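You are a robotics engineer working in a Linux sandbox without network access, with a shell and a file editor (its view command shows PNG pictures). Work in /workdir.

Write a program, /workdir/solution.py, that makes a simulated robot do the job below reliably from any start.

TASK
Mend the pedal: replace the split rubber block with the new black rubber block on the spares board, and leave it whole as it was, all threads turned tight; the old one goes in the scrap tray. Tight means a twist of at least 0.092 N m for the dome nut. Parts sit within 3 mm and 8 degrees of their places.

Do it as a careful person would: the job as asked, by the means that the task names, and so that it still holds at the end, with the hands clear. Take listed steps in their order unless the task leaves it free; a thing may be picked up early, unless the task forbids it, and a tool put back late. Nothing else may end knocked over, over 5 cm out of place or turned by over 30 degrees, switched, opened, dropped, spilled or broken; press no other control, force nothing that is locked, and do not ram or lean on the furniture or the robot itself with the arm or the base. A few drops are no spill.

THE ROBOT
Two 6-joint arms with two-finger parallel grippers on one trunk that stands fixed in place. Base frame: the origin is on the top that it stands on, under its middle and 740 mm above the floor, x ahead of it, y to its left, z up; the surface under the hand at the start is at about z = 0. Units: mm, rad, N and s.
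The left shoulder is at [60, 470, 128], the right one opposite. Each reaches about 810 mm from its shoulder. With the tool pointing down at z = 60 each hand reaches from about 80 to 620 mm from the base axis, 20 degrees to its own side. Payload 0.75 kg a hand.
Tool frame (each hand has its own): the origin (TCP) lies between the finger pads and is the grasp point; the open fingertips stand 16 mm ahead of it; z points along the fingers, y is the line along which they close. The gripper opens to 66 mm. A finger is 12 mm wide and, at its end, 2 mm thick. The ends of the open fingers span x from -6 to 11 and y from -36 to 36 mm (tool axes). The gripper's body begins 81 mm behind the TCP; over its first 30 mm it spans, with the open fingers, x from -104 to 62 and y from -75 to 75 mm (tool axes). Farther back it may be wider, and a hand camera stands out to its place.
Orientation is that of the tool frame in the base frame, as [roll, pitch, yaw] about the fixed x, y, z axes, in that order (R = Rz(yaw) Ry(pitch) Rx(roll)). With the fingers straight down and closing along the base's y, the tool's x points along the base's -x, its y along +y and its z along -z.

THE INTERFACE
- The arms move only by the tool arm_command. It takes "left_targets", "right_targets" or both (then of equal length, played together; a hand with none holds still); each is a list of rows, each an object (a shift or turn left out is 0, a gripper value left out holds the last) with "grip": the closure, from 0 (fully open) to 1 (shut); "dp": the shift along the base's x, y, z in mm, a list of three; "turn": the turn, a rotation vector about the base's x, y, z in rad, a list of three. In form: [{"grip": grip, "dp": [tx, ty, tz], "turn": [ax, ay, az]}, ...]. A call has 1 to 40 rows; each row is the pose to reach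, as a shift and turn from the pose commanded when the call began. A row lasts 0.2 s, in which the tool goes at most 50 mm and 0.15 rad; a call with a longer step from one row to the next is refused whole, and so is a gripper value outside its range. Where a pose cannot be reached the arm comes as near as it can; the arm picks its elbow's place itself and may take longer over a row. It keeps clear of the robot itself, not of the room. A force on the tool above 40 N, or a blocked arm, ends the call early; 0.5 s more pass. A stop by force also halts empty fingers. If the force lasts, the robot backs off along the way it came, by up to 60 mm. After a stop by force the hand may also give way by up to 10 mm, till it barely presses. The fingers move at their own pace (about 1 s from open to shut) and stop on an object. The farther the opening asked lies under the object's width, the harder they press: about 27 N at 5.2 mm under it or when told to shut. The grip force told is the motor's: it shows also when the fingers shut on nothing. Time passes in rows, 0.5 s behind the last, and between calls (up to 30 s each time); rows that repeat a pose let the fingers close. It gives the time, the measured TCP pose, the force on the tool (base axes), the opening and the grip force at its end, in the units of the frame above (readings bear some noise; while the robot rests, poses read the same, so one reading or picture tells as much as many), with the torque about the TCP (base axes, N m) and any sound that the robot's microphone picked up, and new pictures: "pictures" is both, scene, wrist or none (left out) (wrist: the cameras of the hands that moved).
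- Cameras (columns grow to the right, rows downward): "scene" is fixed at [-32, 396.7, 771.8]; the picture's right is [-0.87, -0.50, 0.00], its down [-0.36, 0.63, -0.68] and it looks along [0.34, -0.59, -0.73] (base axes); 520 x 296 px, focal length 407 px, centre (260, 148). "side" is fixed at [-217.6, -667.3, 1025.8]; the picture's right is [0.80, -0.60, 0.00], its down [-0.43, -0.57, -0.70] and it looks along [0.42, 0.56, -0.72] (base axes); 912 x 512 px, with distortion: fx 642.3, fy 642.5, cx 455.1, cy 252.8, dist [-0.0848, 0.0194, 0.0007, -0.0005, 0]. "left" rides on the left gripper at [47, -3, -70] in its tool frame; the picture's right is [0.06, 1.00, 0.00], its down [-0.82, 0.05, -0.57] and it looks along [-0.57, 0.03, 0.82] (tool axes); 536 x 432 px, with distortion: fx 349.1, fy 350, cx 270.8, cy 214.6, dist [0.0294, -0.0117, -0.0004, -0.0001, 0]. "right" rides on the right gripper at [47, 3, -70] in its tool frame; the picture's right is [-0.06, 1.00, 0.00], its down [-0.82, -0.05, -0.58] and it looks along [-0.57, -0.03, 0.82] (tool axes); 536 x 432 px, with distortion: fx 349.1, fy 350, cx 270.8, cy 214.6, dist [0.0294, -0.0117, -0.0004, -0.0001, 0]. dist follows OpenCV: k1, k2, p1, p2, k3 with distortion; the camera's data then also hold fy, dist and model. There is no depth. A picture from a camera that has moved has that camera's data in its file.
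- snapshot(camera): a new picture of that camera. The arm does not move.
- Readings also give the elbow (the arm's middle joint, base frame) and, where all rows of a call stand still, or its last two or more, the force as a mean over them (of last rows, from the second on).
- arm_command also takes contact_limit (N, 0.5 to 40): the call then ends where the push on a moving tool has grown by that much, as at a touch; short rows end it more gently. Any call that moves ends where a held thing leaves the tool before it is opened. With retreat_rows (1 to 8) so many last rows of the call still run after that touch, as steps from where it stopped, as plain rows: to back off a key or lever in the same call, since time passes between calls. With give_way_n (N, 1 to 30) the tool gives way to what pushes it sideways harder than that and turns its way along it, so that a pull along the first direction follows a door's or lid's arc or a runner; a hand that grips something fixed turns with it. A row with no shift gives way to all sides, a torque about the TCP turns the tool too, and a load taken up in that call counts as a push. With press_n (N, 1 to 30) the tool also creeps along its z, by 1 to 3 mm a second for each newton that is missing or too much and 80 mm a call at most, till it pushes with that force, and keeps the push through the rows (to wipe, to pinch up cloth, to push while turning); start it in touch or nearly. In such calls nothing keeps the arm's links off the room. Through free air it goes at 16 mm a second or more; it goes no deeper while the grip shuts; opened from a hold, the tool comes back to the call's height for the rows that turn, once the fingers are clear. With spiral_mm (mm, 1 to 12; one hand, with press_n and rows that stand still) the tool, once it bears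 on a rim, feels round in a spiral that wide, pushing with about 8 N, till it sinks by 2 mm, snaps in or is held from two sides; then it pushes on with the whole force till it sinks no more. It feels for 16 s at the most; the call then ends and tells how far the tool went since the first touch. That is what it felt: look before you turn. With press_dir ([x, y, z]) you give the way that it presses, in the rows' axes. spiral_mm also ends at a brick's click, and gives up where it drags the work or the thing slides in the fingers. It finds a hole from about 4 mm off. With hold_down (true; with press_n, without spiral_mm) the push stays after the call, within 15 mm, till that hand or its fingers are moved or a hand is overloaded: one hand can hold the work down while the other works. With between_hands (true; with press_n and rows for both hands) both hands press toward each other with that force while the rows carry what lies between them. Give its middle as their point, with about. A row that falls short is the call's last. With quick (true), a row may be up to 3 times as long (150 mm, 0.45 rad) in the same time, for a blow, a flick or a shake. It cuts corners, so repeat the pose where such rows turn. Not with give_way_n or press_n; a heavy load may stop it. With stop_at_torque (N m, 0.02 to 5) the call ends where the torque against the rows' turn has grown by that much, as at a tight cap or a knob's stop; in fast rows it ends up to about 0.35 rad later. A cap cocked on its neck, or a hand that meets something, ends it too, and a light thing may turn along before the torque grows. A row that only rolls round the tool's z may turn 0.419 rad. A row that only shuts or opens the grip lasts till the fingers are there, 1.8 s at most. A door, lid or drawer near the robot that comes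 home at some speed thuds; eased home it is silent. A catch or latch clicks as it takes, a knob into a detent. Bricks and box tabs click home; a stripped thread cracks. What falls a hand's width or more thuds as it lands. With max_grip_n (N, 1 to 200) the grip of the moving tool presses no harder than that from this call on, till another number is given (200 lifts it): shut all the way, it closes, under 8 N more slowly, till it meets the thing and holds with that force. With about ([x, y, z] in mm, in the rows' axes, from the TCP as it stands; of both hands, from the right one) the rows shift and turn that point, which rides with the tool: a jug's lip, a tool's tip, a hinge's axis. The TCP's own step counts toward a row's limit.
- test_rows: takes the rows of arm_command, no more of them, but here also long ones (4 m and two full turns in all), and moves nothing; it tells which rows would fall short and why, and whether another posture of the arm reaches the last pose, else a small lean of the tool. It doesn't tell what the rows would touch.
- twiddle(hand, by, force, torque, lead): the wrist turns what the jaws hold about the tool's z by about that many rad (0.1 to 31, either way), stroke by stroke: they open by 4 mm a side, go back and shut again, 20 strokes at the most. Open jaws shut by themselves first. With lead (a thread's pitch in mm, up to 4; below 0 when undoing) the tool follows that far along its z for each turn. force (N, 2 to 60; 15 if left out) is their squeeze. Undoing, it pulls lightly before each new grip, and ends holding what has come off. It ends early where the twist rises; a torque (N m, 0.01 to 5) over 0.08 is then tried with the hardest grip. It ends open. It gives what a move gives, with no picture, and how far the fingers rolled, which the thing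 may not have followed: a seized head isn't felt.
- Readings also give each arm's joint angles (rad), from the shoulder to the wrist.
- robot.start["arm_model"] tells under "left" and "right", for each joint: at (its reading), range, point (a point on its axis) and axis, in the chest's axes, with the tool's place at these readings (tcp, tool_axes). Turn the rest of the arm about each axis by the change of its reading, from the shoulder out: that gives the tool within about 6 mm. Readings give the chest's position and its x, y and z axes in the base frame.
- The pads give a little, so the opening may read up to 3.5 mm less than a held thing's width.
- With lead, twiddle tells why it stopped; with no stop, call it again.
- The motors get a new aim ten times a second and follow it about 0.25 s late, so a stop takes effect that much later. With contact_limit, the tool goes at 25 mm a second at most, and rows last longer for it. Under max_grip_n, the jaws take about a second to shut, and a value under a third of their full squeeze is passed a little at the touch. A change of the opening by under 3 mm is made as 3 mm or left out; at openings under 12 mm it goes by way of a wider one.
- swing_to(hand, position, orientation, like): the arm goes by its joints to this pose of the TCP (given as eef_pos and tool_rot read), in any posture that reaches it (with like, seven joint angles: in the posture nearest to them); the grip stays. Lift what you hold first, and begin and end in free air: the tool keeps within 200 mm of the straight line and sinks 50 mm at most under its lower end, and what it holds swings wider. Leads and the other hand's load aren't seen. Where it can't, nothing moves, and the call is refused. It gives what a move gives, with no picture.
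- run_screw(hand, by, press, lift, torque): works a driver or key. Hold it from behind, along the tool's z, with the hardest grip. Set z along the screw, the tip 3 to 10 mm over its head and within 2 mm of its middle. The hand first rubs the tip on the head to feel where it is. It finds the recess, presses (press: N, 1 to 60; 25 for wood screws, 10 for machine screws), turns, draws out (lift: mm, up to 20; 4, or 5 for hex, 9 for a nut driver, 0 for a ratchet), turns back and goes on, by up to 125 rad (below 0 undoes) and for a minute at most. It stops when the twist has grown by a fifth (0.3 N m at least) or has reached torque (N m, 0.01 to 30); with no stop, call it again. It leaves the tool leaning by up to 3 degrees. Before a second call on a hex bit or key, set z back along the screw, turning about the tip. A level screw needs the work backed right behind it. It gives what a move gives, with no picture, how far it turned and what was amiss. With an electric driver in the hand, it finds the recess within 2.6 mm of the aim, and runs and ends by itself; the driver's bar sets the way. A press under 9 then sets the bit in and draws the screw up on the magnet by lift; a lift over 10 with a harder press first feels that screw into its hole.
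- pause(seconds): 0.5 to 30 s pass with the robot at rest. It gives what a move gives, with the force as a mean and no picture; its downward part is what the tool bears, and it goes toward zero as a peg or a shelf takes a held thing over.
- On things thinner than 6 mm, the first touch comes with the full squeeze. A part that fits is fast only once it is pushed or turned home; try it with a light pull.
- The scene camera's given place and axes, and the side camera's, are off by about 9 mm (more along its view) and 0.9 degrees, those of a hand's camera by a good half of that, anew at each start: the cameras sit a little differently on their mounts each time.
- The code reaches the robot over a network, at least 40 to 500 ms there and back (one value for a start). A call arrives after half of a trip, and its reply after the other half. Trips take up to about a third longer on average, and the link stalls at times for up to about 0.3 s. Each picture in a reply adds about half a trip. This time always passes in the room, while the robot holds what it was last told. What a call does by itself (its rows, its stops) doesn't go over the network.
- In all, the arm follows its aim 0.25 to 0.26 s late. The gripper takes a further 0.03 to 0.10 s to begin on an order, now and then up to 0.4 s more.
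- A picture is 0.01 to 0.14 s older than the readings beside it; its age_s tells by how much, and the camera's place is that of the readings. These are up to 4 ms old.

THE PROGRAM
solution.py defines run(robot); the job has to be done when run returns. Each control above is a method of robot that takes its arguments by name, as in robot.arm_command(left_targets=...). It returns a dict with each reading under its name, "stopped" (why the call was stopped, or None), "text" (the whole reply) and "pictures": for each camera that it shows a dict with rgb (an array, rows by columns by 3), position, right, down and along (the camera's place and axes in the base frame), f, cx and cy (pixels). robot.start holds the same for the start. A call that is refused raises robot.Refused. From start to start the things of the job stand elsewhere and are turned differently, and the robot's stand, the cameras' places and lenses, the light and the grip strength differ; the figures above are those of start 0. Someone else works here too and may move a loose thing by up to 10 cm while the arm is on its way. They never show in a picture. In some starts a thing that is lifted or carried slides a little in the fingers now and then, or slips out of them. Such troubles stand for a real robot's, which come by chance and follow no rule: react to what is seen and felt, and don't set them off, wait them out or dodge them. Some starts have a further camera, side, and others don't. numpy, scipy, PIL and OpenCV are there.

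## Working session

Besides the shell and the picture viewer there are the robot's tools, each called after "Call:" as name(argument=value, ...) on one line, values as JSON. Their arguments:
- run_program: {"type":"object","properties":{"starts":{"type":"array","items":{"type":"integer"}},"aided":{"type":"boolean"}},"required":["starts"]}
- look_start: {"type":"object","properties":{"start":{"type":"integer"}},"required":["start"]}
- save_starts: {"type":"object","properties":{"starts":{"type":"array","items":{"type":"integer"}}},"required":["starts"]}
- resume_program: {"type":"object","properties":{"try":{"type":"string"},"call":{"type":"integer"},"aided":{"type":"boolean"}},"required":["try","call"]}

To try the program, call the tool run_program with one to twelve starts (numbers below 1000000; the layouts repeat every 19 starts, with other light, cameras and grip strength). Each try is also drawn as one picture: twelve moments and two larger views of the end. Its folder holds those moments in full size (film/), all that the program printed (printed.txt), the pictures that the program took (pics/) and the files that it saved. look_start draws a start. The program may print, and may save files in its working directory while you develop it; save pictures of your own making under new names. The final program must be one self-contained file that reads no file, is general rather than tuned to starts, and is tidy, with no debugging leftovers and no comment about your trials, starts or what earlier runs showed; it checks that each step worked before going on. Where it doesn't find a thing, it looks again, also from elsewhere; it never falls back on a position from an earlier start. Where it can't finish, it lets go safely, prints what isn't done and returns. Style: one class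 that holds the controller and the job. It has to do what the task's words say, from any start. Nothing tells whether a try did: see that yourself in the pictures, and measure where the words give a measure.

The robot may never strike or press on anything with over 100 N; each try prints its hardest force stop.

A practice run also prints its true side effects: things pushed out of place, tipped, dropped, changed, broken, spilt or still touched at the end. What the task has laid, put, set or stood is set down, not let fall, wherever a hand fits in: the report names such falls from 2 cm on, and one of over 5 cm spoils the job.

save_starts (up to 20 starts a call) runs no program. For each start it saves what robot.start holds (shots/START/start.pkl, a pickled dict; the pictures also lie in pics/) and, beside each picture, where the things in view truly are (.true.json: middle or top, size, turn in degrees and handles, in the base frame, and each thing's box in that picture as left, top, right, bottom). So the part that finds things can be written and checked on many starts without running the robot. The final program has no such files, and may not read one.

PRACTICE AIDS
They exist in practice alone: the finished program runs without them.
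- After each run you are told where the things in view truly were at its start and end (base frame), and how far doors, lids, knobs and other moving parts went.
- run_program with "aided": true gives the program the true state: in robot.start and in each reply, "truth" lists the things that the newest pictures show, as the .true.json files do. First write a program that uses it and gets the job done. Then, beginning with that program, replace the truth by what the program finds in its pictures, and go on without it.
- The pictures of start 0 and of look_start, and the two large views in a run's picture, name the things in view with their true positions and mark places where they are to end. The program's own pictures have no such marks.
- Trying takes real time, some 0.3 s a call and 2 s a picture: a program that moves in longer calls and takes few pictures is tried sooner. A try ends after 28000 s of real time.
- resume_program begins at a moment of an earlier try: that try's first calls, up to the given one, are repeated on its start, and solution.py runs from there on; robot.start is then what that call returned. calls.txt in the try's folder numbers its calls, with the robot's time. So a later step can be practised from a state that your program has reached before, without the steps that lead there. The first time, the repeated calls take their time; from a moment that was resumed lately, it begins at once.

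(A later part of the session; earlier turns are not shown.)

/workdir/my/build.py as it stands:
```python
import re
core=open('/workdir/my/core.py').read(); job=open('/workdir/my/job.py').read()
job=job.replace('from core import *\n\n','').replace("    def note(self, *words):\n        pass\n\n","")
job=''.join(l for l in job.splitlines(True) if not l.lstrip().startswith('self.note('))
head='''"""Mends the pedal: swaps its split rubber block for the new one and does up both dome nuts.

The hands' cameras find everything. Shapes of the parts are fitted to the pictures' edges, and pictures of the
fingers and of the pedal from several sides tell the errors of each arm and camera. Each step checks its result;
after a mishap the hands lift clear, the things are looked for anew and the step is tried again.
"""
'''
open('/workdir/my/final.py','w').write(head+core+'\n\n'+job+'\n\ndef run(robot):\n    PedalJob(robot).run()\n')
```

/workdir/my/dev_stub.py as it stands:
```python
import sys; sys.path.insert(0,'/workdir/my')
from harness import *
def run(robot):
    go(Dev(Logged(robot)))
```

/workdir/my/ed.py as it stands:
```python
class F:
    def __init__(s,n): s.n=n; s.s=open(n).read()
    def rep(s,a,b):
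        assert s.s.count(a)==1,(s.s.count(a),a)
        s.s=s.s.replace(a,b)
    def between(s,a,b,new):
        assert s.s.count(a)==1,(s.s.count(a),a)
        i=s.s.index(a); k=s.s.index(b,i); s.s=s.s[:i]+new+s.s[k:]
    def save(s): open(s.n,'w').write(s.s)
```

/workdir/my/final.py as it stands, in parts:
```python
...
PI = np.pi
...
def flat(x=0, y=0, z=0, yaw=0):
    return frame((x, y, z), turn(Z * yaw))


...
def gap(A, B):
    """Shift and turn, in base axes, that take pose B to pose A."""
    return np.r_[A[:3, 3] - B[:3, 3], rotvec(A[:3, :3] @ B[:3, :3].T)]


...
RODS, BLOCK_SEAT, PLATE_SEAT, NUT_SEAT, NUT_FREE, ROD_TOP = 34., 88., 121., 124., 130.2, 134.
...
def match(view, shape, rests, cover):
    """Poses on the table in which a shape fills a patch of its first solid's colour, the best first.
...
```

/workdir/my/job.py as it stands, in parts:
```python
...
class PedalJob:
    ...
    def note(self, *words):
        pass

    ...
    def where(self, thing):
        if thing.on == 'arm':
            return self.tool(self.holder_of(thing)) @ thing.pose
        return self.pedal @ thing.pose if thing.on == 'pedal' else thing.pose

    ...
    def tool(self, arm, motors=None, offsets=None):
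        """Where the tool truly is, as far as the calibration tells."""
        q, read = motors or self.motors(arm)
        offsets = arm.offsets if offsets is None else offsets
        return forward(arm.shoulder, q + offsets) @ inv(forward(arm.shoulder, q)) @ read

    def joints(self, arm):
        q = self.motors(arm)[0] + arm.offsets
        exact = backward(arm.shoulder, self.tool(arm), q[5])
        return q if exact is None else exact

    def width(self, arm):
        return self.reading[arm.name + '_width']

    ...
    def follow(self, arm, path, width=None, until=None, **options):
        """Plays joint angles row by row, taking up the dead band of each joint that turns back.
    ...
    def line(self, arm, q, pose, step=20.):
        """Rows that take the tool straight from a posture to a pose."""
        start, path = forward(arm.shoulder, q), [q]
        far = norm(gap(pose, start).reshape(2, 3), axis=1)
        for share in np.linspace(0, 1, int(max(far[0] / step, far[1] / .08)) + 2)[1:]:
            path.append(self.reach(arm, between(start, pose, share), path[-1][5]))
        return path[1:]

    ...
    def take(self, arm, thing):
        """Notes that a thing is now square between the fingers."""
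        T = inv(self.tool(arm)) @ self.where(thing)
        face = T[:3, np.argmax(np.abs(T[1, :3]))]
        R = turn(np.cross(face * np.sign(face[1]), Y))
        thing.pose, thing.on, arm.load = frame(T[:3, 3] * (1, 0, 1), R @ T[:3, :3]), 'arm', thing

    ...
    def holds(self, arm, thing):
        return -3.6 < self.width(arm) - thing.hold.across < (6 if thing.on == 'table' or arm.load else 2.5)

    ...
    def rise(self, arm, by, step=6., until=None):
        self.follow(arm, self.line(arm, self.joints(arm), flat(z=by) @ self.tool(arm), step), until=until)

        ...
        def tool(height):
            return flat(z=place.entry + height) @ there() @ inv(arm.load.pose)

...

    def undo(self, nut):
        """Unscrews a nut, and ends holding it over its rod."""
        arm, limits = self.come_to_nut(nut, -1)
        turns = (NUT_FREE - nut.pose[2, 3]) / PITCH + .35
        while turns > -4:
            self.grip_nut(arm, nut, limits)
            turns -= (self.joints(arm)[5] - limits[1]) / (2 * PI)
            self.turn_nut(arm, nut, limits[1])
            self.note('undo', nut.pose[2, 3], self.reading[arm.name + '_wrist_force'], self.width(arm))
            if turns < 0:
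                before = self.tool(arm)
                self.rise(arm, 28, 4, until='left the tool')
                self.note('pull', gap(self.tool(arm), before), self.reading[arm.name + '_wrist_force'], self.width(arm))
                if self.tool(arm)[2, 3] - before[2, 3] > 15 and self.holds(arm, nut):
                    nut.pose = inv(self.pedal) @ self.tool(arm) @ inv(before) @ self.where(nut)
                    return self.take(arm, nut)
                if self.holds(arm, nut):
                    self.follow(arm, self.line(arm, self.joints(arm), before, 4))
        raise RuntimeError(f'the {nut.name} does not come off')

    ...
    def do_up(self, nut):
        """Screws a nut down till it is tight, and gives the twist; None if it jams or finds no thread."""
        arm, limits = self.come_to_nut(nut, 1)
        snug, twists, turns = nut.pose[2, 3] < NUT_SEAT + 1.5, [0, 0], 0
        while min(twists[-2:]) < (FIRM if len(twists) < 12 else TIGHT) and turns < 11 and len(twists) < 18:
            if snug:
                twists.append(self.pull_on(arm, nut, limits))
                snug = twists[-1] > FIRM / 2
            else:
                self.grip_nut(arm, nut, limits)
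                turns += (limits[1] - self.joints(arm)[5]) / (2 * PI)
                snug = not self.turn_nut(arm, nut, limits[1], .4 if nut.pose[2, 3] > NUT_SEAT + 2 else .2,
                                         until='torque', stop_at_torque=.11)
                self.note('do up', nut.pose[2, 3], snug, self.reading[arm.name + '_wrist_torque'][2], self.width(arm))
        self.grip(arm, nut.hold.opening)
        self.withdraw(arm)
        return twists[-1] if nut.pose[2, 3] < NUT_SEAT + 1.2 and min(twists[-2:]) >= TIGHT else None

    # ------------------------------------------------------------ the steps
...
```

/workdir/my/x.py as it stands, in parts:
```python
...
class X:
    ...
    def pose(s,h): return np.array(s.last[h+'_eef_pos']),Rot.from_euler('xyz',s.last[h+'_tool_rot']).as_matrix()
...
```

View /workdir/my/z1.png

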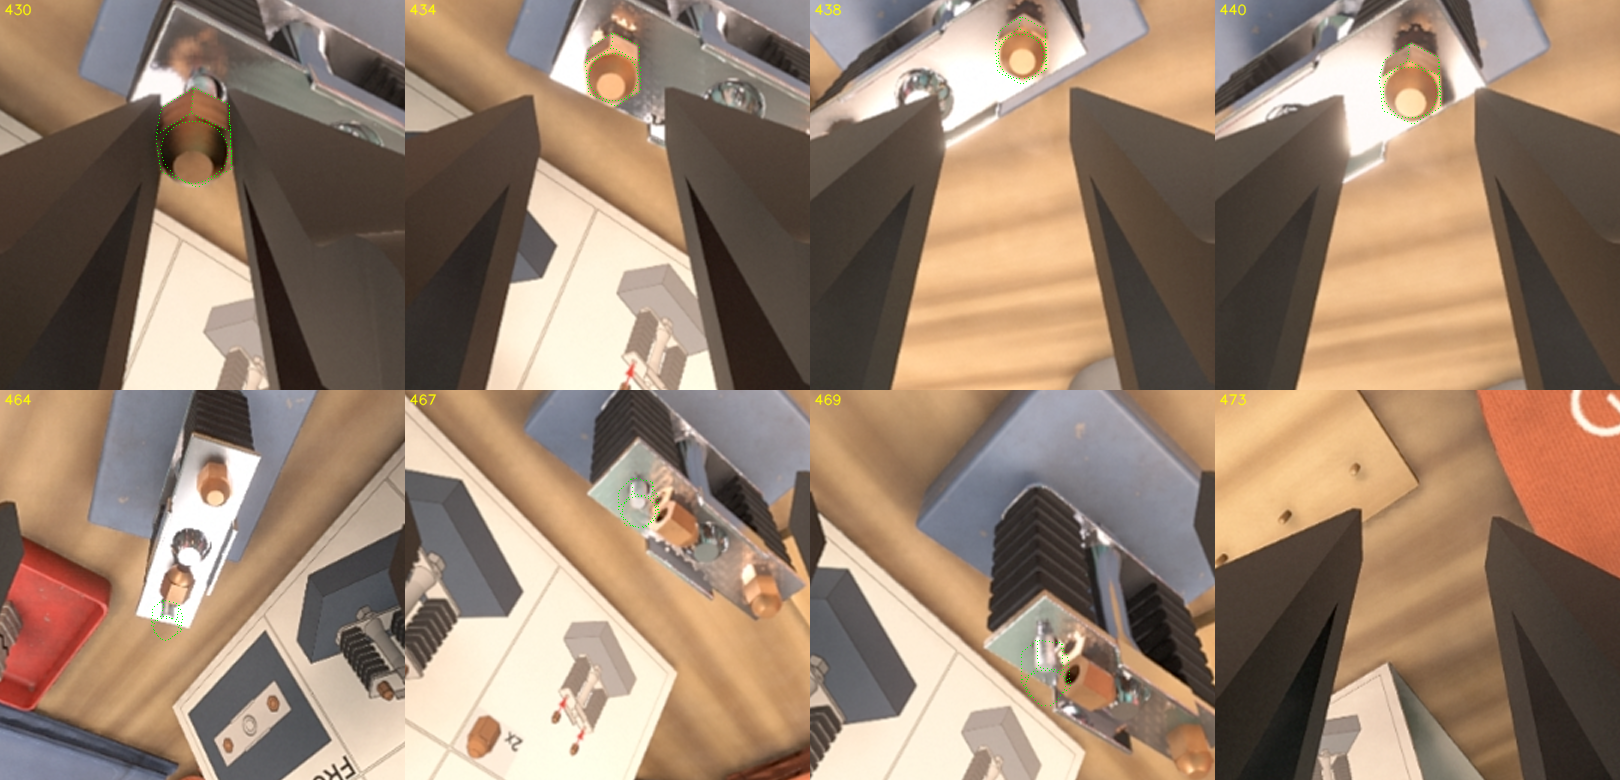

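```bash
cd /workdir/my; cat > a2.py <<'E'
import sys,re,glob,numpy as np
rows=[]
for f in sorted(glob.glob('/workdir/runs/0[3-9]*/log.txt')):
    L=open(f).read().split('\n'); first=False; prev=[]; seq=[]
    for i,l in enumerate(L):
        if l.startswith('STEP'):
            if seq: rows.append((f.split('/')[-2],seq))
            seq=[]
        m=re.match(r'#(\d+) arm (\w) r(\d+) (.*)t [\d.]+ p \[(.*?)\] F \[(.*?)\]',l)
        if m:
            p=np.array(m[5].split(','),float); F=np.array(m[6].split(','),float)
            if 'stop_at_torque' in m[4] and len(prev)>2:
                h=L[i+1].split()
                seq.append((m[2],prev[-1][0][2]-prev[-2][0][2],p[2]-prev[-1][0][2],F[2],float(h[2]) if h[:2]==['do','up'] else 0,h[3] if len(h)>3 else ''))
            prev.append((p,F))
    if seq: rows.append((f.split('/')[-2],seq))
print(len(rows))
d=np.array([s[0][2] for _,s in rows]); print(np.percentile(d,[0,5,25,50,75,95,100]).round(1))
for n,s in rows:
    if s[0][2]>.7 or len(s)>9: print(n,s[0][0],'grip dz %.1f'%s[0][1],'dz',[round(float(x[2]),1) for x in s],'end',round(s[-1][4],1),len(s))
from collections import Counter
print(Counter(len(s) for _,s in rows))
E
python a2.py
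```

```text
101
[-3.6 -1.3 -0.8 -0.7 -0.5 -0.2  3.9]
032_start22 r grip dz 0.2 dz [-0.8, -0.6, -0.6, -0.8, -0.8, -0.8, -1.0, -0.1, -1.0, -0.6] end 124.0 10
039_start201 l grip dz 0.5 dz [-1.3, -0.9, -1.2, -1.0, -1.2, -1.1, -1.1, -1.3, -1.1, -1.3, -1.4, -1.3] end 124.3 12
047_start301 l grip dz 0.1 dz [-0.5, -0.7, -0.5, -0.3, -0.6, -0.4, -0.4, -0.7, -0.5, -0.3, -0.3, -0.7, -0.1] end 124.1 13
054_start201 l grip dz 0.0 dz [-0.7, -0.9, -0.5, -0.6, -0.5, -0.7, -0.4, -0.7, -0.5, -0.6, -0.5, -0.7, 0.0] end 124.2 13
061_start5013 l grip dz 1.3 dz [-0.1, 0.3, 0.0, 0.0, 0.0, -0.3, 0.1, -0.1, -0.3, 0.0, 0.1, -0.3] end 124.4 12
063_start5016 r grip dz 0.4 dz [3.9] end 129.4 1
Counter({8: 80, 9: 13, 12: 2, 13: 2, 7: 2, 10: 1, 1: 1})
```

```bash
cd /workdir/my; cat > /tmp/e.py <<'E'
from ed import F
f=F('job.py')
f.rep('''    def undo(self, nut):
''','''    def lift_off(self, arm, nut, risen=0.):
        """Pulls at a gripped nut that has risen by so much already, and tells whether it comes off its rod."""
        before = self.tool(arm)
        self.rise(arm, 28, 4, until='left the tool')
        self.note('pull', gap(self.tool(arm), before), self.reading[arm.name + '_wrist_force'], self.width(arm))
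        if self.holds(arm, nut) and self.tool(arm)[2, 3] - before[2, 3] > 15:
            nut.pose = inv(self.pedal) @ self.tool(arm) @ inv(before) @ flat(z=risen) @ self.where(nut)
            self.take(arm, nut)
        elif self.holds(arm, nut):
            self.follow(arm, self.line(arm, self.joints(arm), before, 4))
        return arm.load is nut

    def undo(self, nut):
''')
f.rep('''            if turns < 0:
                before = self.tool(arm)
                self.rise(arm, 28, 4, until='left the tool')
                self.note('pull', gap(self.tool(arm), before), self.reading[arm.name + '_wrist_force'], self.width(arm))
                if self.tool(arm)[2, 3] - before[2, 3] > 15 and self.holds(arm, nut):
                    nut.pose = inv(self.pedal) @ self.tool(arm) @ inv(before) @ self.where(nut)
                    return self.take(arm, nut)
                if self.holds(arm, nut):
                    self.follow(arm, self.line(arm, self.joints(arm), before, 4))
''','''            if turns < 0 and self.lift_off(arm, nut):
                return
''')
f.rep('''                turns += (limits[1] - self.joints(arm)[5]) / (2 * PI)
                snug = not''','''                turns += (limits[1] - self.joints(arm)[5]) / (2 * PI)
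                before = self.tool(arm)
                snug = not''')
f.rep('''                self.note('do up', nut.pose[2, 3], snug, self.reading[arm.name + '_wrist_torque'][2], self.width(arm))
''','''                self.note('do up', nut.pose[2, 3], snug, self.reading[arm.name + '_wrist_torque'][2], self.width(arm))
                risen = gap(self.tool(arm), before)[2]
                if risen > 1 and nut.pose[2, 3] > NUT_FREE - 3 and self.lift_off(arm, nut, risen):
                    raise RuntimeError(f'the {nut.name} rode up instead of taking its thread')
''')
f.save()
E
PYTHONPATH=. python /tmp/e.py; python build.py; awk 'length>120' final.py; python lint.py; nproc; uptime; cp dev_stub.py ../solution.py
```

```text
unused method __init__
table_plan unused {'count'}
fingers_in unused {'self'}
swing unused {'self'}
reach unused {'self'}
allowed unused {'self'}
roll unused {'self'}
home unused {'self'}
load_in unused {'self'}
lift_for unused {'self'}
2
 23:16:11 up 19:02,  0 users,  load average: 0.01, 0.02, 0.00
```

Call:
run_program(starts=[6001,6002,6003,6004,6005,6006,6007,6008,6009,6010,6011,6012])

```text
start 6001: the program ran to its end; ended at 1096 s after 520 calls; force stops 0; side effects: none; picture: runs/064_start6001/film.png
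truly, at the start (base frame, mm): pedal holder middle [139.0, 115.0, 67.0], turned -120.0 degrees; black rubber block middle [157.0, 144.0, 88.0], turned -120.0 degrees; black rubber block middle [322.0, 344.0, 33.0], turned -40.0 degrees; pedal end plate middle [139.0, 115.0, 126.0], turned -120.0 degrees; dome nut middle [157.0, 144.0, 132.0], turned -120.0 degrees; dome nut middle [122.0, 85.0, 132.0], turned -120.0 degrees; split rubber block middle [122.0, 85.0, 88.0], turned -120.0 degrees; scrap tray top [196.0, -78.0, 4.0], turned -78.0 degrees; folded blue shorts middle [311.0, -360.0, 24.0], turned -89.0 degrees; folded blue shorts middle [317.0, -354.0, 8.0], turned -91.0 degrees; spares board middle [220.0, 308.0, 16.0], turned -90.0 degrees; folded orange t-shirt middle [310.0, 557.0, 31.0], turned -89.0 degrees; folded orange t-shirt middle [318.0, 562.0, 10.0], turned -91.0 degrees; pedal leaflet middle [479.0, 105.0, 133.0], turned -84.0 degrees
truly, at the end (base frame, mm): pedal holder middle [138.0, 115.0, 67.0], turned -121.0 degrees; black rubber block middle [156.0, 144.0, 88.0], turned -121.0 degrees; black rubber block middle [120.0, 86.0, 88.0], turned 149.0 degrees; pedal end plate middle [138.0, 116.0, 126.0], turned -121.0 degrees; dome nut middle [156.0, 144.0, 132.0], turned 125.0 degrees; dome nut middle [121.0, 86.0, 132.0], turned -11.0 degrees; split rubber block middle [196.0, -75.0, 37.0], turned 102.0 degrees; scrap tray top [196.0, -78.0, 4.0], turned -78.0 degrees; folded blue shorts middle [311.0, -360.0, 24.0], turned -89.0 degrees; folded blue shorts middle [317.0, -354.0, 8.0], turned -91.0 degrees; folded orange t-shirt middle [310.0, 557.0, 31.0], turned -89.0 degrees; spares board middle [220.0, 308.0, 16.0], turned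 -90.0 degrees; folded orange t-shirt middle [318.0, 562.0, 10.0], turned -91.0 degrees; blue shorts middle [572.0, 516.0, 34.0], its own corners (two of the hem, then the upper outer ends) [[523.0, 525.0, 1.0], [530.0, 406.0, 1.0], [638.0, 394.0, 4.0], [664.0, 543.0, 3.0]], the middle of its top edge [592.0, 438.0, 1.0], 18% lying open; pedal leaflet middle [479.0, 105.0, 133.0], turned -84.0 degrees; orange t-shirt middle [584.0, -255.0, 35.0], its own corners (two of the hem, then the upper outer ends) [[503.0, -250.0, 2.0], [579.0, -232.0, 1.0], [600.0, -353.0, 1.0], [523.0, -182.0, 3.0]], the middle of its top edge [676.0, -307.0, 2.0], 17% lying open
Trouble: the left arm was stopped: stopped in row 7 (left hand): the held thing left the tool; the commanded pose is now the measured one.
The second dome nut is tight at about 0.18 N m.
The first dome nut is tight at about 0.17 N m.
The pedal is mended.

start 6002: the program ran to its end; ended at 878 s after 508 calls; force stops 0; side effects: none; picture: runs/064_start6002/film.png
truly, at the start (base frame, mm): pedal holder middle [348.0, 9.0, 67.0], turned -79.0 degrees; black rubber block middle [342.0, 42.0, 88.0], turned -79.0 degrees; black rubber block middle [282.0, 145.0, 45.0], turned 86.0 degrees; pedal end plate middle [348.0, 9.0, 126.0], turned -79.0 degrees; dome nut middle [342.0, 42.0, 132.0], turned -79.0 degrees; dome nut middle [354.0, -24.0, 132.0], turned -79.0 degrees; split rubber block middle [354.0, -24.0, 88.0], turned -79.0 degrees; scrap tray top [263.0, -171.0, 4.0], turned -104.0 degrees; scrap tray middle [263.0, -171.0, 15.0], turned -104.0 degrees; spares board middle [282.0, 221.0, 16.0], turned -97.0 degrees; pedal leaflet middle [554.0, -3.0, 133.0], turned -91.0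 degrees; folded orange t-shirt middle [360.0, 457.0, 31.0], turned -89.0 degrees; folded blue shorts middle [361.0, -460.0, 24.0], turned -89.0 degrees; folded blue shorts middle [367.0, -454.0, 8.0], turned -91.0 degrees; folded orange t-shirt middle [368.0, 462.0, 10.0], turned -91.0 degrees
truly, at the end (base frame, mm): pedal holder middle [348.0, 9.0, 67.0], turned -79.0 degrees; black rubber block middle [341.0, 42.0, 88.0], turned -80.0 degrees; black rubber block middle [354.0, -25.0, 88.0], turned -80.0 degrees; pedal end plate middle [348.0, 9.0, 126.0], turned -79.0 degrees; dome nut middle [342.0, 43.0, 132.0], turned -49.0 degrees; dome nut middle [354.0, -24.0, 132.0], turned 166.0 degrees; split rubber block middle [262.0, -172.0, 37.0], turned 32.0 degrees; scrap tray top [263.0, -171.0, 4.0], turned -104.0 degrees; folded orange t-shirt middle [360.0, 457.0, 31.0], turned -89.0 degrees; folded blue shorts middle [361.0, -460.0, 24.0], turned -89.0 degrees; folded blue shorts middle [367.0, -454.0, 8.0], turned -91.0 degrees; folded orange t-shirt middle [368.0, 462.0, 10.0], turned -91.0 degrees; spares board middle [282.0, 221.0, 16.0], turned -97.0 degrees; scrap tray middle [263.0, -171.0, 15.0], turned -104.0 degrees; blue shorts middle [622.0, 416.0, 34.0], its own corners (two of the hem, then the upper outer ends) [[573.0, 425.0, 1.0], [580.0, 306.0, 1.0], [688.0, 294.0, 4.0], [714.0, 443.0, 3.0]], the middle of its top edge [642.0, 338.0, 1.0], 18% lying open; orange t-shirt middle [634.0, -355.0, 35.0], its own corners (two of the hem, then the upper outer ends) [[553.0, -350.0, 2.0], [629.0, -332.0, 1.0], [650.0, -453.0, 1.0], [573.0, -282.0, 3.0]], the middle of its top edge [726.0, -407.0, 2.0], 17% lying open
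The second dome nut is tight at about 0.18 N m.
The first dome nut is tight at about 0.18 N m.
The pedal is mended.

start 6003: the program ran to its end; ended at 1107 s after 528 calls; force stops 0; side effects: none; picture: runs/064_start6003/film.png
truly, at the start (base frame, mm): pedal holder middle [360.0, 34.0, 67.0], turned -87.0 degrees; black rubber block middle [358.0, 68.0, 88.0], turned -87.0 degrees; black rubber block middle [315.0, 190.0, 45.0], turned -128.0 degrees; pedal end plate middle [360.0, 34.0, 126.0], turned -87.0 degrees; dome nut middle [358.0, 68.0, 132.0], turned -87.0 degrees; dome nut middle [362.0, 0.0, 132.0], turned -87.0 degrees; split rubber block middle [362.0, 0.0, 88.0], turned -87.0 degrees; scrap tray top [245.0, -137.0, 4.0], turned -92.0 degrees; spares board middle [268.0, 223.0, 16.0], turned -84.0 degrees; scrap tray middle [245.0, -137.0, 15.0], turned -92.0 degrees; pedal leaflet middle [542.0, 20.0, 133.0], turned -89.0 degrees; folded orange t-shirt middle [359.0, 457.0, 31.0], turned -89.0 degrees; folded orange t-shirt middle [368.0, 462.0, 10.0], turned -91.0 degrees
truly, at the end (base frame, mm): pedal holder middle [360.0, 34.0, 67.0], turned -87.0 degrees; black rubber block middle [358.0, 68.0, 88.0], turned -87.0 degrees; black rubber block middle [361.0, 0.0, 88.0], turned 93.0 degrees; pedal end plate middle [360.0, 33.0, 126.0], turned -87.0 degrees; dome nut middle [359.0, 68.0, 132.0], turned 87.0 degrees; dome nut middle [362.0, 0.0, 132.0], turned 133.0 degrees; split rubber block middle [245.0, -137.0, 37.0], turned 44.0 degrees; scrap tray top [245.0, -137.0, 4.0], turned -92.0 degrees; folded orange t-shirt middle [359.0, 457.0, 31.0], turned -89.0 degrees; folded blue shorts middle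 [361.0, -460.0, 24.0], turned -89.0 degrees; folded blue shorts middle [367.0, -454.0, 8.0], turned -91.0 degrees; folded orange t-shirt middle [368.0, 462.0, 10.0], turned -91.0 degrees; spares board middle [268.0, 223.0, 16.0], turned -84.0 degrees; scrap tray middle [245.0, -137.0, 15.0], turned -92.0 degrees; orange t-shirt middle [634.0, -355.0, 35.0], its own corners (two of the hem, then the upper outer ends) [[553.0, -350.0, 2.0], [629.0, -332.0, 1.0], [650.0, -453.0, 1.0], [573.0, -282.0, 3.0]], the middle of its top edge [726.0, -407.0, 2.0], 17% lying open; blue shorts middle [622.0, 417.0, 34.0], its own corners (two of the hem, then the upper outer ends) [[573.0, 425.0, 1.0], [580.0, 306.0, 1.0], [687.0, 295.0, 4.0], [713.0, 443.0, 3.0]], the middle of its top edge [642.0, 338.0, 1.0], 18% lying open
The second dome nut is tight at about 0.23 N m.
The first dome nut is tight at about 0.18 N m.
The pedal is mended.

start 6004: the program ran to its end; ended at 975 s after 533 calls; force stops 0; side effects: none; picture: runs/064_start6004/film.png
truly, at the start (base frame, mm): pedal holder middle [328.0, 15.0, 67.0], turned -75.0 degrees; black rubber block middle [319.0, 48.0, 88.0], turned -75.0 degrees; black rubber block middle [365.0, 123.0, 33.0], turned -129.0 degrees; pedal end plate middle [328.0, 15.0, 126.0], turned -75.0 degrees; dome nut middle [319.0, 48.0, 132.0], turned -75.0 degrees; dome nut middle [337.0, -18.0, 132.0], turned -75.0 degrees; split rubber block middle [337.0, -18.0, 88.0], turned -75.0 degrees; scrap tray top [281.0, -191.0, 4.0], turned -92.0 degrees; scrap tray middle [281.0, -191.0, 15.0], turned -92.0 degrees; spares board middle [252.0, 207.0, 16.0], turned -88.0 degrees; pedal leaflet middle [537.0,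 -6.0, 133.0], turned -87.0 degrees; folded blue shorts middle [361.0, -460.0, 24.0], turned -89.0 degrees; folded blue shorts middle [367.0, -454.0, 8.0], turned -91.0 degrees
truly, at the end (base frame, mm): pedal holder middle [328.0, 15.0, 67.0], turned -75.0 degrees; black rubber block middle [319.0, 48.0, 88.0], turned -75.0 degrees; black rubber block middle [337.0, -18.0, 88.0], turned -76.0 degrees; pedal end plate middle [328.0, 16.0, 126.0], turned -76.0 degrees; dome nut middle [320.0, 48.0, 132.0], turned -37.0 degrees; dome nut middle [337.0, -18.0, 132.0], turned -28.0 degrees; split rubber block middle [280.0, -190.0, 37.0], turned 42.0 degrees; scrap tray top [281.0, -191.0, 4.0], turned -92.0 degrees; folded orange t-shirt middle [359.0, 457.0, 31.0], turned -89.0 degrees; folded blue shorts middle [361.0, -460.0, 24.0], turned -89.0 degrees; folded blue shorts middle [367.0, -454.0, 8.0], turned -91.0 degrees; folded orange t-shirt middle [368.0, 462.0, 10.0], turned -91.0 degrees; spares board middle [252.0, 207.0, 16.0], turned -88.0 degrees; scrap tray middle [281.0, -191.0, 15.0], turned -92.0 degrees; blue shorts middle [622.0, 417.0, 34.0], its own corners (two of the hem, then the upper outer ends) [[573.0, 425.0, 1.0], [580.0, 306.0, 1.0], [687.0, 295.0, 4.0], [713.0, 443.0, 3.0]], the middle of its top edge [642.0, 338.0, 1.0], 18% lying open; orange t-shirt middle [634.0, -355.0, 35.0], its own corners (two of the hem, then the upper outer ends) [[553.0, -350.0, 2.0], [629.0, -332.0, 1.0], [650.0, -453.0, 1.0], [573.0, -282.0, 3.0]], the middle of its top edge [726.0, -407.0, 2.0], 17% lying open
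The second dome nut is tight at about 0.25 N m.
The first dome nut is tight at about 0.16 N m.
The pedal is mended.

start 6005: the program ran to its end; ended at 954 s after 504 calls; force stops 0; side effects: none; picture: runs/064_start6005/film.png
truly, at the start (base frame, mm): pedal holder middle [182.0, 14.0, 67.0], turned -64.0 degrees; black rubber block middle [167.0, 45.0, 88.0], turned -64.0 degrees; black rubber block middle [385.0, 148.0, 33.0], turned -15.0 degrees; pedal end plate middle [182.0, 14.0, 126.0], turned -64.0 degrees; dome nut middle [167.0, 45.0, 132.0], turned -64.0 degrees; dome nut middle [197.0, -16.0, 132.0], turned -64.0 degrees; split rubber block middle [197.0, -16.0, 88.0], turned -64.0 degrees; scrap tray top [272.0, -174.0, 4.0], turned -100.0 degrees; scrap tray middle [272.0, -174.0, 15.0], turned -100.0 degrees; spares board middle [277.0, 220.0, 16.0], turned -85.0 degrees; pedal leaflet middle [534.0, 38.0, 133.0], turned -93.0 degrees
truly, at the end (base frame, mm): pedal holder middle [182.0, 15.0, 67.0], turned -64.0 degrees; black rubber block middle [167.0, 45.0, 88.0], turned -65.0 degrees; black rubber block middle [197.0, -16.0, 88.0], turned 25.0 degrees; pedal end plate middle [182.0, 15.0, 126.0], turned -65.0 degrees; dome nut middle [167.0, 45.0, 132.0], turned 2.0 degrees; dome nut middle [197.0, -16.0, 132.0], turned -1.0 degrees; split rubber block middle [271.0, -176.0, 37.0], turned -145.0 degrees; scrap tray top [272.0, -174.0, 4.0], turned -100.0 degrees; folded orange t-shirt middle [360.0, 457.0, 31.0], turned -89.0 degrees; folded blue shorts middle [361.0, -460.0, 24.0], turned -89.0 degrees; folded blue shorts middle [367.0, -454.0, 8.0], turned -91.0 degrees; folded orange t-shirt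 middle [368.0, 462.0, 10.0], turned -91.0 degrees; spares board middle [277.0, 220.0, 16.0], turned -85.0 degrees; scrap tray middle [272.0, -174.0, 15.0], turned -100.0 degrees; blue shorts middle [622.0, 416.0, 34.0], its own corners (two of the hem, then the upper outer ends) [[573.0, 425.0, 1.0], [580.0, 306.0, 1.0], [688.0, 294.0, 4.0], [714.0, 443.0, 3.0]], the middle of its top edge [642.0, 338.0, 1.0], 18% lying open; orange t-shirt middle [634.0, -355.0, 35.0], its own corners (two of the hem, then the upper outer ends) [[553.0, -350.0, 2.0], [629.0, -332.0, 1.0], [650.0, -453.0, 1.0], [573.0, -282.0, 3.0]], the middle of its top edge [726.0, -407.0, 2.0], 17% lying open
The second dome nut is tight at about 0.18 N m.
The first dome nut is tight at about 0.17 N m.
The pedal is mended.

start 6006: the program ran to its end; ended at 1024 s after 584 calls; force stops 0; side effects: none; picture: runs/064_start6006/film.png
truly, at the start (base frame, mm): pedal holder middle [347.0, -36.0, 67.0], turned -113.0 degrees; black rubber block middle [360.0, -4.0, 88.0], turned -113.0 degrees; black rubber block middle [226.0, 148.0, 45.0], turned 156.0 degrees; pedal end plate middle [347.0, -36.0, 126.0], turned -113.0 degrees; dome nut middle [360.0, -4.0, 132.0], turned -113.0 degrees; dome nut middle [334.0, -67.0, 132.0], turned -113.0 degrees; split rubber block middle [334.0, -67.0, 88.0], turned -113.0 degrees; scrap tray top [257.0, -227.0, 4.0], turned -101.0 degrees; scrap tray middle [257.0, -227.0, 15.0], turned -101.0 degrees; spares board middle [259.0, 160.0, 16.0], turned -95.0 degrees; pedal leaflet middle [550.0, -23.0, 133.0], turned -90.0 degrees; folded blue shorts middle [361.0, -510.0, 24.0], turned -89.0 degrees; folded blue shorts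 middle [367.0, -504.0, 8.0], turned -91.0 degrees; folded orange t-shirt middle [359.0, 407.0, 31.0], turned -89.0 degrees
truly, at the end (base frame, mm): pedal holder middle [347.0, -37.0, 67.0], turned -114.0 degrees; black rubber block middle [361.0, -6.0, 88.0], turned -114.0 degrees; black rubber block middle [333.0, -68.0, 88.0], turned 157.0 degrees; pedal end plate middle [347.0, -37.0, 126.0], turned -114.0 degrees; dome nut middle [361.0, -6.0, 132.0], turned 165.0 degrees; dome nut middle [334.0, -68.0, 132.0], turned -170.0 degrees; split rubber block middle [255.0, -228.0, 37.0], turned -146.0 degrees; scrap tray top [257.0, -227.0, 4.0], turned -101.0 degrees; folded orange t-shirt middle [359.0, 407.0, 31.0], turned -89.0 degrees; folded blue shorts middle [361.0, -510.0, 24.0], turned -89.0 degrees; folded orange t-shirt middle [368.0, 412.0, 10.0], turned -91.0 degrees; folded blue shorts middle [367.0, -504.0, 8.0], turned -91.0 degrees; scrap tray middle [257.0, -227.0, 15.0], turned -101.0 degrees; spares board middle [259.0, 160.0, 16.0], turned -95.0 degrees; orange t-shirt middle [634.0, -405.0, 35.0], its own corners (two of the hem, then the upper outer ends) [[554.0, -400.0, 2.0], [629.0, -382.0, 1.0], [651.0, -503.0, 1.0], [573.0, -332.0, 3.0]], the middle of its top edge [726.0, -457.0, 2.0], 17% lying open; blue shorts middle [622.0, 367.0, 34.0], its own corners (two of the hem, then the upper outer ends) [[573.0, 375.0, 1.0], [580.0, 256.0, 1.0], [687.0, 245.0, 4.0], [713.0, 393.0, 3.0]], the middle of its top edge [642.0, 288.0, 1.0], 18% lying open
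The second dome nut is tight at about 0.23 N m.
The first dome nut is tight at about 0.18 N m.
The pedal is mended.

start 6007: the program ran to its end; ended at 1284 s after 497 calls; force stops 0; side effects: none; picture: runs/064_start6007/film.png
truly, at the start (base frame, mm): pedal holder middle [337.0, 12.0, 67.0], turned -89.0 degrees; black rubber block middle [336.0, 46.0, 88.0], turned -89.0 degrees; black rubber block middle [207.0, 70.0, 33.0], turned -92.0 degrees; pedal end plate middle [337.0, 12.0, 126.0], turned -89.0 degrees; dome nut middle [336.0, 46.0, 132.0], turned -89.0 degrees; dome nut middle [337.0, -22.0, 132.0], turned -89.0 degrees; split rubber block middle [337.0, -22.0, 88.0], turned -89.0 degrees; scrap tray top [250.0, -177.0, 4.0], turned -121.0 degrees; spares board middle [248.0, 198.0, 16.0], turned -83.0 degrees; scrap tray middle [250.0, -177.0, 15.0], turned -121.0 degrees; pedal leaflet middle [541.0, 5.0, 133.0], turned -91.0 degrees; folded orange t-shirt middle [359.0, 457.0, 31.0], turned -89.0 degrees; folded orange t-shirt middle [368.0, 462.0, 10.0], turned -91.0 degrees
truly, at the end (base frame, mm): pedal holder middle [337.0, 12.0, 67.0], turned -89.0 degrees; black rubber block middle [336.0, 46.0, 88.0], turned -89.0 degrees; black rubber block middle [207.0, 70.0, 33.0], turned -92.0 degrees; pedal end plate middle [337.0, 14.0, 139.0], turned -90.0 degrees; dome nut middle [377.0, 184.0, 8.0], turned 119.0 degrees; dome nut middle [198.0, -16.0, 8.0], turned -134.0 degrees; split rubber block middle [337.0, -22.0, 88.0], turned -89.0 degrees; scrap tray top [250.0, -177.0, 4.0], turned -121.0 degrees; folded orange t-shirt middle [359.0, 457.0, 31.0], turned -89.0 degrees; folded blue shorts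 middle [361.0, -460.0, 24.0], turned -89.0 degrees; folded blue shorts middle [367.0, -454.0, 8.0], turned -91.0 degrees; folded orange t-shirt middle [368.0, 462.0, 10.0], turned -91.0 degrees; spares board middle [248.0, 198.0, 16.0], turned -83.0 degrees; scrap tray middle [250.0, -177.0, 15.0], turned -121.0 degrees; blue shorts middle [622.0, 417.0, 34.0], its own corners (two of the hem, then the upper outer ends) [[573.0, 425.0, 1.0], [580.0, 306.0, 1.0], [687.0, 295.0, 4.0], [713.0, 443.0, 3.0]], the middle of its top edge [642.0, 338.0, 1.0], 18% lying open; orange t-shirt middle [634.0, -354.0, 34.0], its own corners (two of the hem, then the upper outer ends) [[553.0, -350.0, 2.0], [629.0, -332.0, 1.0], [650.0, -453.0, 1.0], [573.0, -282.0, 3.0]], the middle of its top edge [726.0, -407.0, 2.0], 17% lying open
Trouble: the left arm was stopped: stopped in row 5 (left hand): the held thing left the tool; the commanded pose is now the measured one.
Trouble: the end plate is not to be seen.
Trouble: the pedal is not where it was.
Trouble: the pedal is not where it was.
Trouble: the split block is not to be seen.
Trouble: the split block is not to be seen.
Trouble: the split block is not to be seen.
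Trouble: the split block is not to be seen.
Trouble: the pedal is not where it was.
Not done: put the split block in the tray; fit the new block; fit the end plate; fasten the second nut; fasten the first nut.

start 6008: the program ran to its end; ended at 973 s after 482 calls; force stops 0; side effects: none; picture: runs/064_start6008/film.png
truly, at the start (base frame, mm): pedal holder middle [243.0, 34.0, 67.0], turned -91.0 degrees; black rubber block middle [243.0, 68.0, 88.0], turned -91.0 degrees; black rubber block middle [364.0, 129.0, 33.0], turned 45.0 degrees; pedal end plate middle [243.0, 34.0, 126.0], turned -91.0 degrees; dome nut middle [243.0, 68.0, 132.0], turned -91.0 degrees; dome nut middle [242.0, 0.0, 132.0], turned -91.0 degrees; split rubber block middle [242.0, 0.0, 88.0], turned -91.0 degrees; scrap tray top [290.0, -138.0, 4.0], turned -80.0 degrees; scrap tray middle [290.0, -138.0, 15.0], turned -80.0 degrees; spares board middle [243.0, 216.0, 16.0], turned -83.0 degrees; pedal leaflet middle [538.0, -8.0, 133.0], turned -82.0 degrees; folded orange t-shirt middle [359.0, 457.0, 31.0], turned -89.0 degrees; folded orange t-shirt middle [368.0, 462.0, 10.0], turned -91.0 degrees
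truly, at the end (base frame, mm): pedal holder middle [243.0, 33.0, 67.0], turned -91.0 degrees; black rubber block middle [244.0, 67.0, 88.0], turned -91.0 degrees; black rubber block middle [243.0, -1.0, 88.0], turned 89.0 degrees; pedal end plate middle [243.0, 33.0, 126.0], turned -91.0 degrees; dome nut middle [244.0, 67.0, 132.0], turned -23.0 degrees; dome nut middle [243.0, -1.0, 132.0], turned -48.0 degrees; split rubber block middle [289.0, -136.0, 37.0], turned -126.0 degrees; scrap tray top [290.0, -138.0, 4.0], turned -80.0 degrees; folded blue shorts middle [361.0, -460.0, 24.0], turned -89.0 degrees; folded orange t-shirt middle [359.0, 457.0, 31.0], turned -89.0 degrees; folded blue shorts middle [367.0, -454.0, 8.0], turned -91.0 degrees; folded orange t-shirt middle [368.0, 462.0, 10.0], turned -91.0 degrees; spares board middle [243.0, 216.0, 16.0], turned -83.0 degrees; scrap tray middle [290.0, -138.0, 15.0], turned -80.0 degrees; orange t-shirt middle [634.0, -355.0, 35.0], its own corners (two of the hem, then the upper outer ends) [[553.0, -350.0, 2.0], [629.0, -332.0, 1.0], [650.0, -453.0, 1.0], [573.0, -282.0, 3.0]], the middle of its top edge [726.0, -407.0, 2.0], 17% lying open; blue shorts middle [622.0, 417.0, 34.0], its own corners (two of the hem, then the upper outer ends) [[573.0, 425.0, 1.0], [580.0, 306.0, 1.0], [687.0, 295.0, 4.0], [713.0, 443.0, 3.0]], the middle of its top edge [642.0, 338.0, 1.0], 18% lying open
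The second dome nut is tight at about 0.15 N m.
The first dome nut is tight at about 0.21 N m.
The pedal is mended.

start 6009: the program ran to its end; ended at 840 s after 500 calls; force stops 0; side effects: none; picture: runs/064_start6009/film.png
truly, at the start (base frame, mm): pedal holder middle [361.0, 63.0, 67.0], turned -105.0 degrees; black rubber block middle [369.0, 95.0, 88.0], turned -105.0 degrees; black rubber block middle [224.0, 13.0, 33.0], turned 48.0 degrees; pedal end plate middle [361.0, 63.0, 126.0], turned -105.0 degrees; dome nut middle [369.0, 95.0, 132.0], turned -105.0 degrees; dome nut middle [352.0, 30.0, 132.0], turned -105.0 degrees; split rubber block middle [352.0, 30.0, 88.0], turned -105.0 degrees; scrap tray top [293.0, -118.0, 4.0], turned -74.0 degrees; scrap tray middle [293.0, -118.0, 15.0], turned -74.0 degrees; spares board middle [264.0, 261.0, 16.0], turned -84.0 degrees; pedal leaflet middle [545.0, 75.0, 133.0], turned -89.0 degrees; folded blue shorts middle [361.0, -410.0, 24.0], turned -89.0 degrees; folded blue shorts middle [367.0, -404.0, 8.0], turned -91.0 degrees; folded orange t-shirt middle [360.0, 507.0, 31.0], turned -89.0 degrees; folded orange t-shirt middle [368.0, 512.0, 10.0], turned -91.0 degrees
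truly, at the end (base frame, mm): pedal holder middle [360.0, 63.0, 67.0], turned -105.0 degrees; black rubber block middle [369.0, 95.0, 88.0], turned -106.0 degrees; black rubber block middle [351.0, 30.0, 88.0], turned -15.0 degrees; pedal end plate middle [360.0, 64.0, 126.0], turned -105.0 degrees; dome nut middle [369.0, 95.0, 132.0], turned 76.0 degrees; dome nut middle [351.0, 30.0, 132.0], turned -44.0 degrees; split rubber block middle [284.0, -92.0, 37.0], turned -28.0 degrees; scrap tray top [293.0, -118.0, 4.0], turned -74.0 degrees; folded blue shorts middle [361.0, -410.0, 24.0], turned -89.0 degrees; folded orange t-shirt middle [360.0, 507.0, 31.0], turned -89.0 degrees; folded blue shorts middle [367.0, -404.0, 8.0], turned -91.0 degrees; folded orange t-shirt middle [368.0, 512.0, 10.0], turned -91.0 degrees; spares board middle [264.0, 261.0, 16.0], turned -84.0 degrees; scrap tray middle [293.0, -118.0, 15.0], turned -74.0 degrees; blue shorts middle [622.0, 466.0, 34.0], its own corners (two of the hem, then the upper outer ends) [[573.0, 475.0, 1.0], [580.0, 356.0, 1.0], [688.0, 344.0, 4.0], [714.0, 493.0, 3.0]], the middle of its top edge [642.0, 388.0, 1.0], 18% lying open; orange t-shirt middle [634.0, -305.0, 35.0], its own corners (two of the hem, then the upper outer ends) [[553.0, -300.0, 2.0], [629.0, -282.0, 1.0], [650.0, -403.0, 1.0], [573.0, -232.0, 3.0]], the middle of its top edge [726.0, -357.0, 2.0], 17% lying open
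The second dome nut is tight at about 0.25 N m.
The first dome nut is tight at about 0.21 N m.
The pedal is mended.

start 6010: the program ran to its end; ended at 981 s after 507 calls; force stops 0; side effects: none; picture: runs/064_start6010/film.png
truly, at the start (base frame, mm): pedal holder middle [216.0, 8.0, 67.0], turned -81.0 degrees; black rubber block middle [211.0, 42.0, 88.0], turned -81.0 degrees; black rubber block middle [276.0, 128.0, 45.0], turned 3.0 degrees; pedal end plate middle [216.0, 8.0, 126.0], turned -81.0 degrees; dome nut middle [211.0, 42.0, 132.0], turned -81.0 degrees; dome nut middle [221.0, -25.0, 132.0], turned -81.0 degrees; split rubber block middle [221.0, -25.0, 88.0], turned -81.0 degrees; scrap tray top [253.0, -182.0, 4.0], turned -79.0 degrees; scrap tray middle [253.0, -182.0, 15.0], turned -79.0 degrees; spares board middle [258.0, 212.0, 16.0], turned -99.0 degrees; pedal leaflet middle [552.0, 42.0, 133.0], turned -93.0 degrees
truly, at the end (base frame, mm): pedal holder middle [216.0, 8.0, 67.0], turned -81.0 degrees; black rubber block middle [211.0, 42.0, 88.0], turned -81.0 degrees; black rubber block middle [221.0, -26.0, 88.0], turned 9.0 degrees; pedal end plate middle [216.0, 8.0, 126.0], turned -81.0 degrees; dome nut middle [211.0, 42.0, 132.0], turned 156.0 degrees; dome nut middle [221.0, -25.0, 132.0], turned 165.0 degrees; split rubber block middle [252.0, -183.0, 37.0], turned -124.0 degrees; scrap tray top [253.0, -182.0, 4.0], turned -79.0 degrees; folded blue shorts middle [361.0, -460.0, 24.0], turned -89.0 degrees; folded orange t-shirt middle [359.0, 457.0, 31.0], turned -89.0 degrees; folded blue shorts middle [367.0, -454.0, 8.0], turned -91.0 degrees; folded orange t-shirt middle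 [368.0, 462.0, 10.0], turned -91.0 degrees; spares board middle [258.0, 212.0, 16.0], turned -99.0 degrees; scrap tray middle [253.0, -182.0, 15.0], turned -79.0 degrees; blue shorts middle [622.0, 417.0, 34.0], its own corners (two of the hem, then the upper outer ends) [[573.0, 425.0, 1.0], [580.0, 306.0, 1.0], [687.0, 295.0, 4.0], [713.0, 443.0, 3.0]], the middle of its top edge [642.0, 338.0, 1.0], 18% lying open; orange t-shirt middle [634.0, -355.0, 35.0], its own corners (two of the hem, then the upper outer ends) [[553.0, -350.0, 2.0], [629.0, -332.0, 1.0], [650.0, -453.0, 1.0], [573.0, -282.0, 3.0]], the middle of its top edge [726.0, -407.0, 2.0], 17% lying open
The second dome nut is tight at about 0.18 N m.
Trouble: the first dome nut is not where it was.
The first dome nut is tight at about 0.18 N m.
The pedal is mended.

start 6011: the program ran to its end; ended at 883 s after 501 calls; force stops 0; side effects: none; picture: runs/064_start6011/film.png
truly, at the start (base frame, mm): pedal holder middle [163.0, 112.0, 67.0], turned -67.0 degrees; black rubber block middle [150.0, 143.0, 88.0], turned -67.0 degrees; black rubber block middle [326.0, 92.0, 33.0], turned -75.0 degrees; pedal end plate middle [163.0, 112.0, 126.0], turned -67.0 degrees; dome nut middle [150.0, 143.0, 132.0], turned -67.0 degrees; dome nut middle [177.0, 80.0, 132.0], turned -67.0 degrees; split rubber block middle [177.0, 80.0, 88.0], turned -67.0 degrees; scrap tray top [262.0, -76.0, 4.0], turned -108.0 degrees; spares board middle [247.0, 327.0, 16.0], turned -93.0 degrees; folded orange t-shirt middle [360.0, 557.0, 31.0], turned -89.0 degrees; folded blue shorts middle [361.0, -360.0, 24.0], turned -89.0 degrees; folded orange t-shirt middle [368.0, 562.0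, 10.0], turned -91.0 degrees; folded blue shorts middle [367.0, -354.0, 8.0], turned -91.0 degrees; pedal leaflet middle [525.0, 108.0, 133.0], turned -74.0 degrees; blue shorts middle [622.0, 516.0, 34.0], its own corners (two of the hem, then the upper outer ends) [[573.0, 525.0, 1.0], [580.0, 406.0, 1.0], [688.0, 394.0, 4.0], [714.0, 543.0, 3.0]], the middle of its top edge [642.0, 438.0, 1.0], 18% lying open
truly, at the end (base frame, mm): pedal holder middle [163.0, 111.0, 67.0], turned -67.0 degrees; black rubber block middle [150.0, 143.0, 88.0], turned -67.0 degrees; black rubber block middle [176.0, 80.0, 88.0], turned -68.0 degrees; pedal end plate middle [163.0, 111.0, 126.0], turned -67.0 degrees; dome nut middle [150.0, 143.0, 132.0], turned 112.0 degrees; dome nut middle [177.0, 80.0, 132.0], turned 161.0 degrees; split rubber block middle [270.0, -49.0, 37.0], turned 27.0 degrees; scrap tray top [262.0, -76.0, 4.0], turned -108.0 degrees; folded blue shorts middle [361.0, -360.0, 24.0], turned -89.0 degrees; spares board middle [247.0, 327.0, 16.0], turned -93.0 degrees; folded blue shorts middle [367.0, -354.0, 8.0], turned -91.0 degrees; folded orange t-shirt middle [360.0, 557.0, 31.0], turned -89.0 degrees; folded orange t-shirt middle [368.0, 562.0, 10.0], turned -91.0 degrees; pedal leaflet middle [525.0, 108.0, 133.0], turned -74.0 degrees; scrap tray middle [262.0, -76.0, 15.0], turned -108.0 degrees; blue shorts middle [622.0, 516.0, 34.0], its own corners (two of the hem, then the upper outer ends) [[573.0, 525.0, 1.0], [580.0, 406.0, 1.0], [688.0, 394.0, 4.0], [714.0, 543.0, 3.0]], the middle of its top edge [642.0, 438.0, 1.0], 18% lying open
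The second dome nut is tight at about 0.31 N m.
The first dome nut is tight at about 0.17 N m.
The pedal is mended.

start 6012: the program ran to its end; ended at 990 s after 554 calls; force stops 0; side effects: none; picture: runs/064_start6012/film.png
truly, at the start (base frame, mm): pedal holder middle [341.0, 18.0, 67.0], turned -91.0 degrees; black rubber block middle [342.0, 52.0, 88.0], turned -91.0 degrees; black rubber block middle [266.0, 161.0, 45.0], turned -133.0 degrees; pedal end plate middle [341.0, 18.0, 126.0], turned -91.0 degrees; dome nut middle [342.0, 52.0, 132.0], turned -91.0 degrees; dome nut middle [340.0, -16.0, 132.0], turned -91.0 degrees; split rubber block middle [340.0, -16.0, 88.0], turned -91.0 degrees; scrap tray top [253.0, -176.0, 4.0], turned -105.0 degrees; spares board middle [264.0, 209.0, 16.0], turned -87.0 degrees; scrap tray middle [253.0, -176.0, 15.0], turned -105.0 degrees; pedal leaflet middle [530.0, 22.0, 133.0], turned -94.0 degrees; folded orange t-shirt middle [359.0, 457.0, 31.0], turned -89.0 degrees; folded blue shorts middle [361.0, -460.0, 24.0], turned -89.0 degrees; folded orange t-shirt middle [368.0, 462.0, 10.0], turned -91.0 degrees; folded blue shorts middle [367.0, -454.0, 8.0], turned -91.0 degrees
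truly, at the end (base frame, mm): pedal holder middle [341.0, 18.0, 67.0], turned -91.0 degrees; black rubber block middle [342.0, 52.0, 88.0], turned -91.0 degrees; black rubber block middle [340.0, -17.0, 88.0], turned 89.0 degrees; pedal end plate middle [341.0, 18.0, 126.0], turned -91.0 degrees; dome nut middle [342.0, 52.0, 132.0], turned -50.0 degrees; dome nut middle [340.0, -16.0, 132.0], turned 78.0 degrees; split rubber block middle [252.0, -175.0, 37.0], turned 31.0 degrees; scrap tray top [253.0, -176.0, 4.0], turned -105.0 degrees; folded orange t-shirt middle [359.0, 457.0, 31.0], turned -89.0 degrees; folded blue shorts middle [361.0, -460.0, 24.0], turned -89.0 degrees; folded blue shorts middle [367.0, -454.0, 8.0], turned -91.0 degrees; folded orange t-shirt middle [368.0, 462.0, 10.0], turned -91.0 degrees; spares board middle [264.0, 209.0, 16.0], turned -87.0 degrees; scrap tray middle [253.0, -176.0, 15.0], turned -105.0 degrees; blue shorts middle [622.0, 417.0, 34.0], its own corners (two of the hem, then the upper outer ends) [[573.0, 425.0, 1.0], [580.0, 306.0, 1.0], [687.0, 295.0, 4.0], [713.0, 443.0, 3.0]], the middle of its top edge [642.0, 338.0, 1.0], 18% lying open; orange t-shirt middle [634.0, -355.0, 35.0], its own corners (two of the hem, then the upper outer ends) [[553.0, -350.0, 2.0], [629.0, -332.0, 1.0], [650.0, -453.0, 1.0], [573.0, -282.0, 3.0]], the middle of its top edge [726.0, -407.0, 2.0], 17% lying open
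The second dome nut is tight at about 0.18 N m.
The first dome nut is tight at about 0.17 N m.
The pedal is mended.
```

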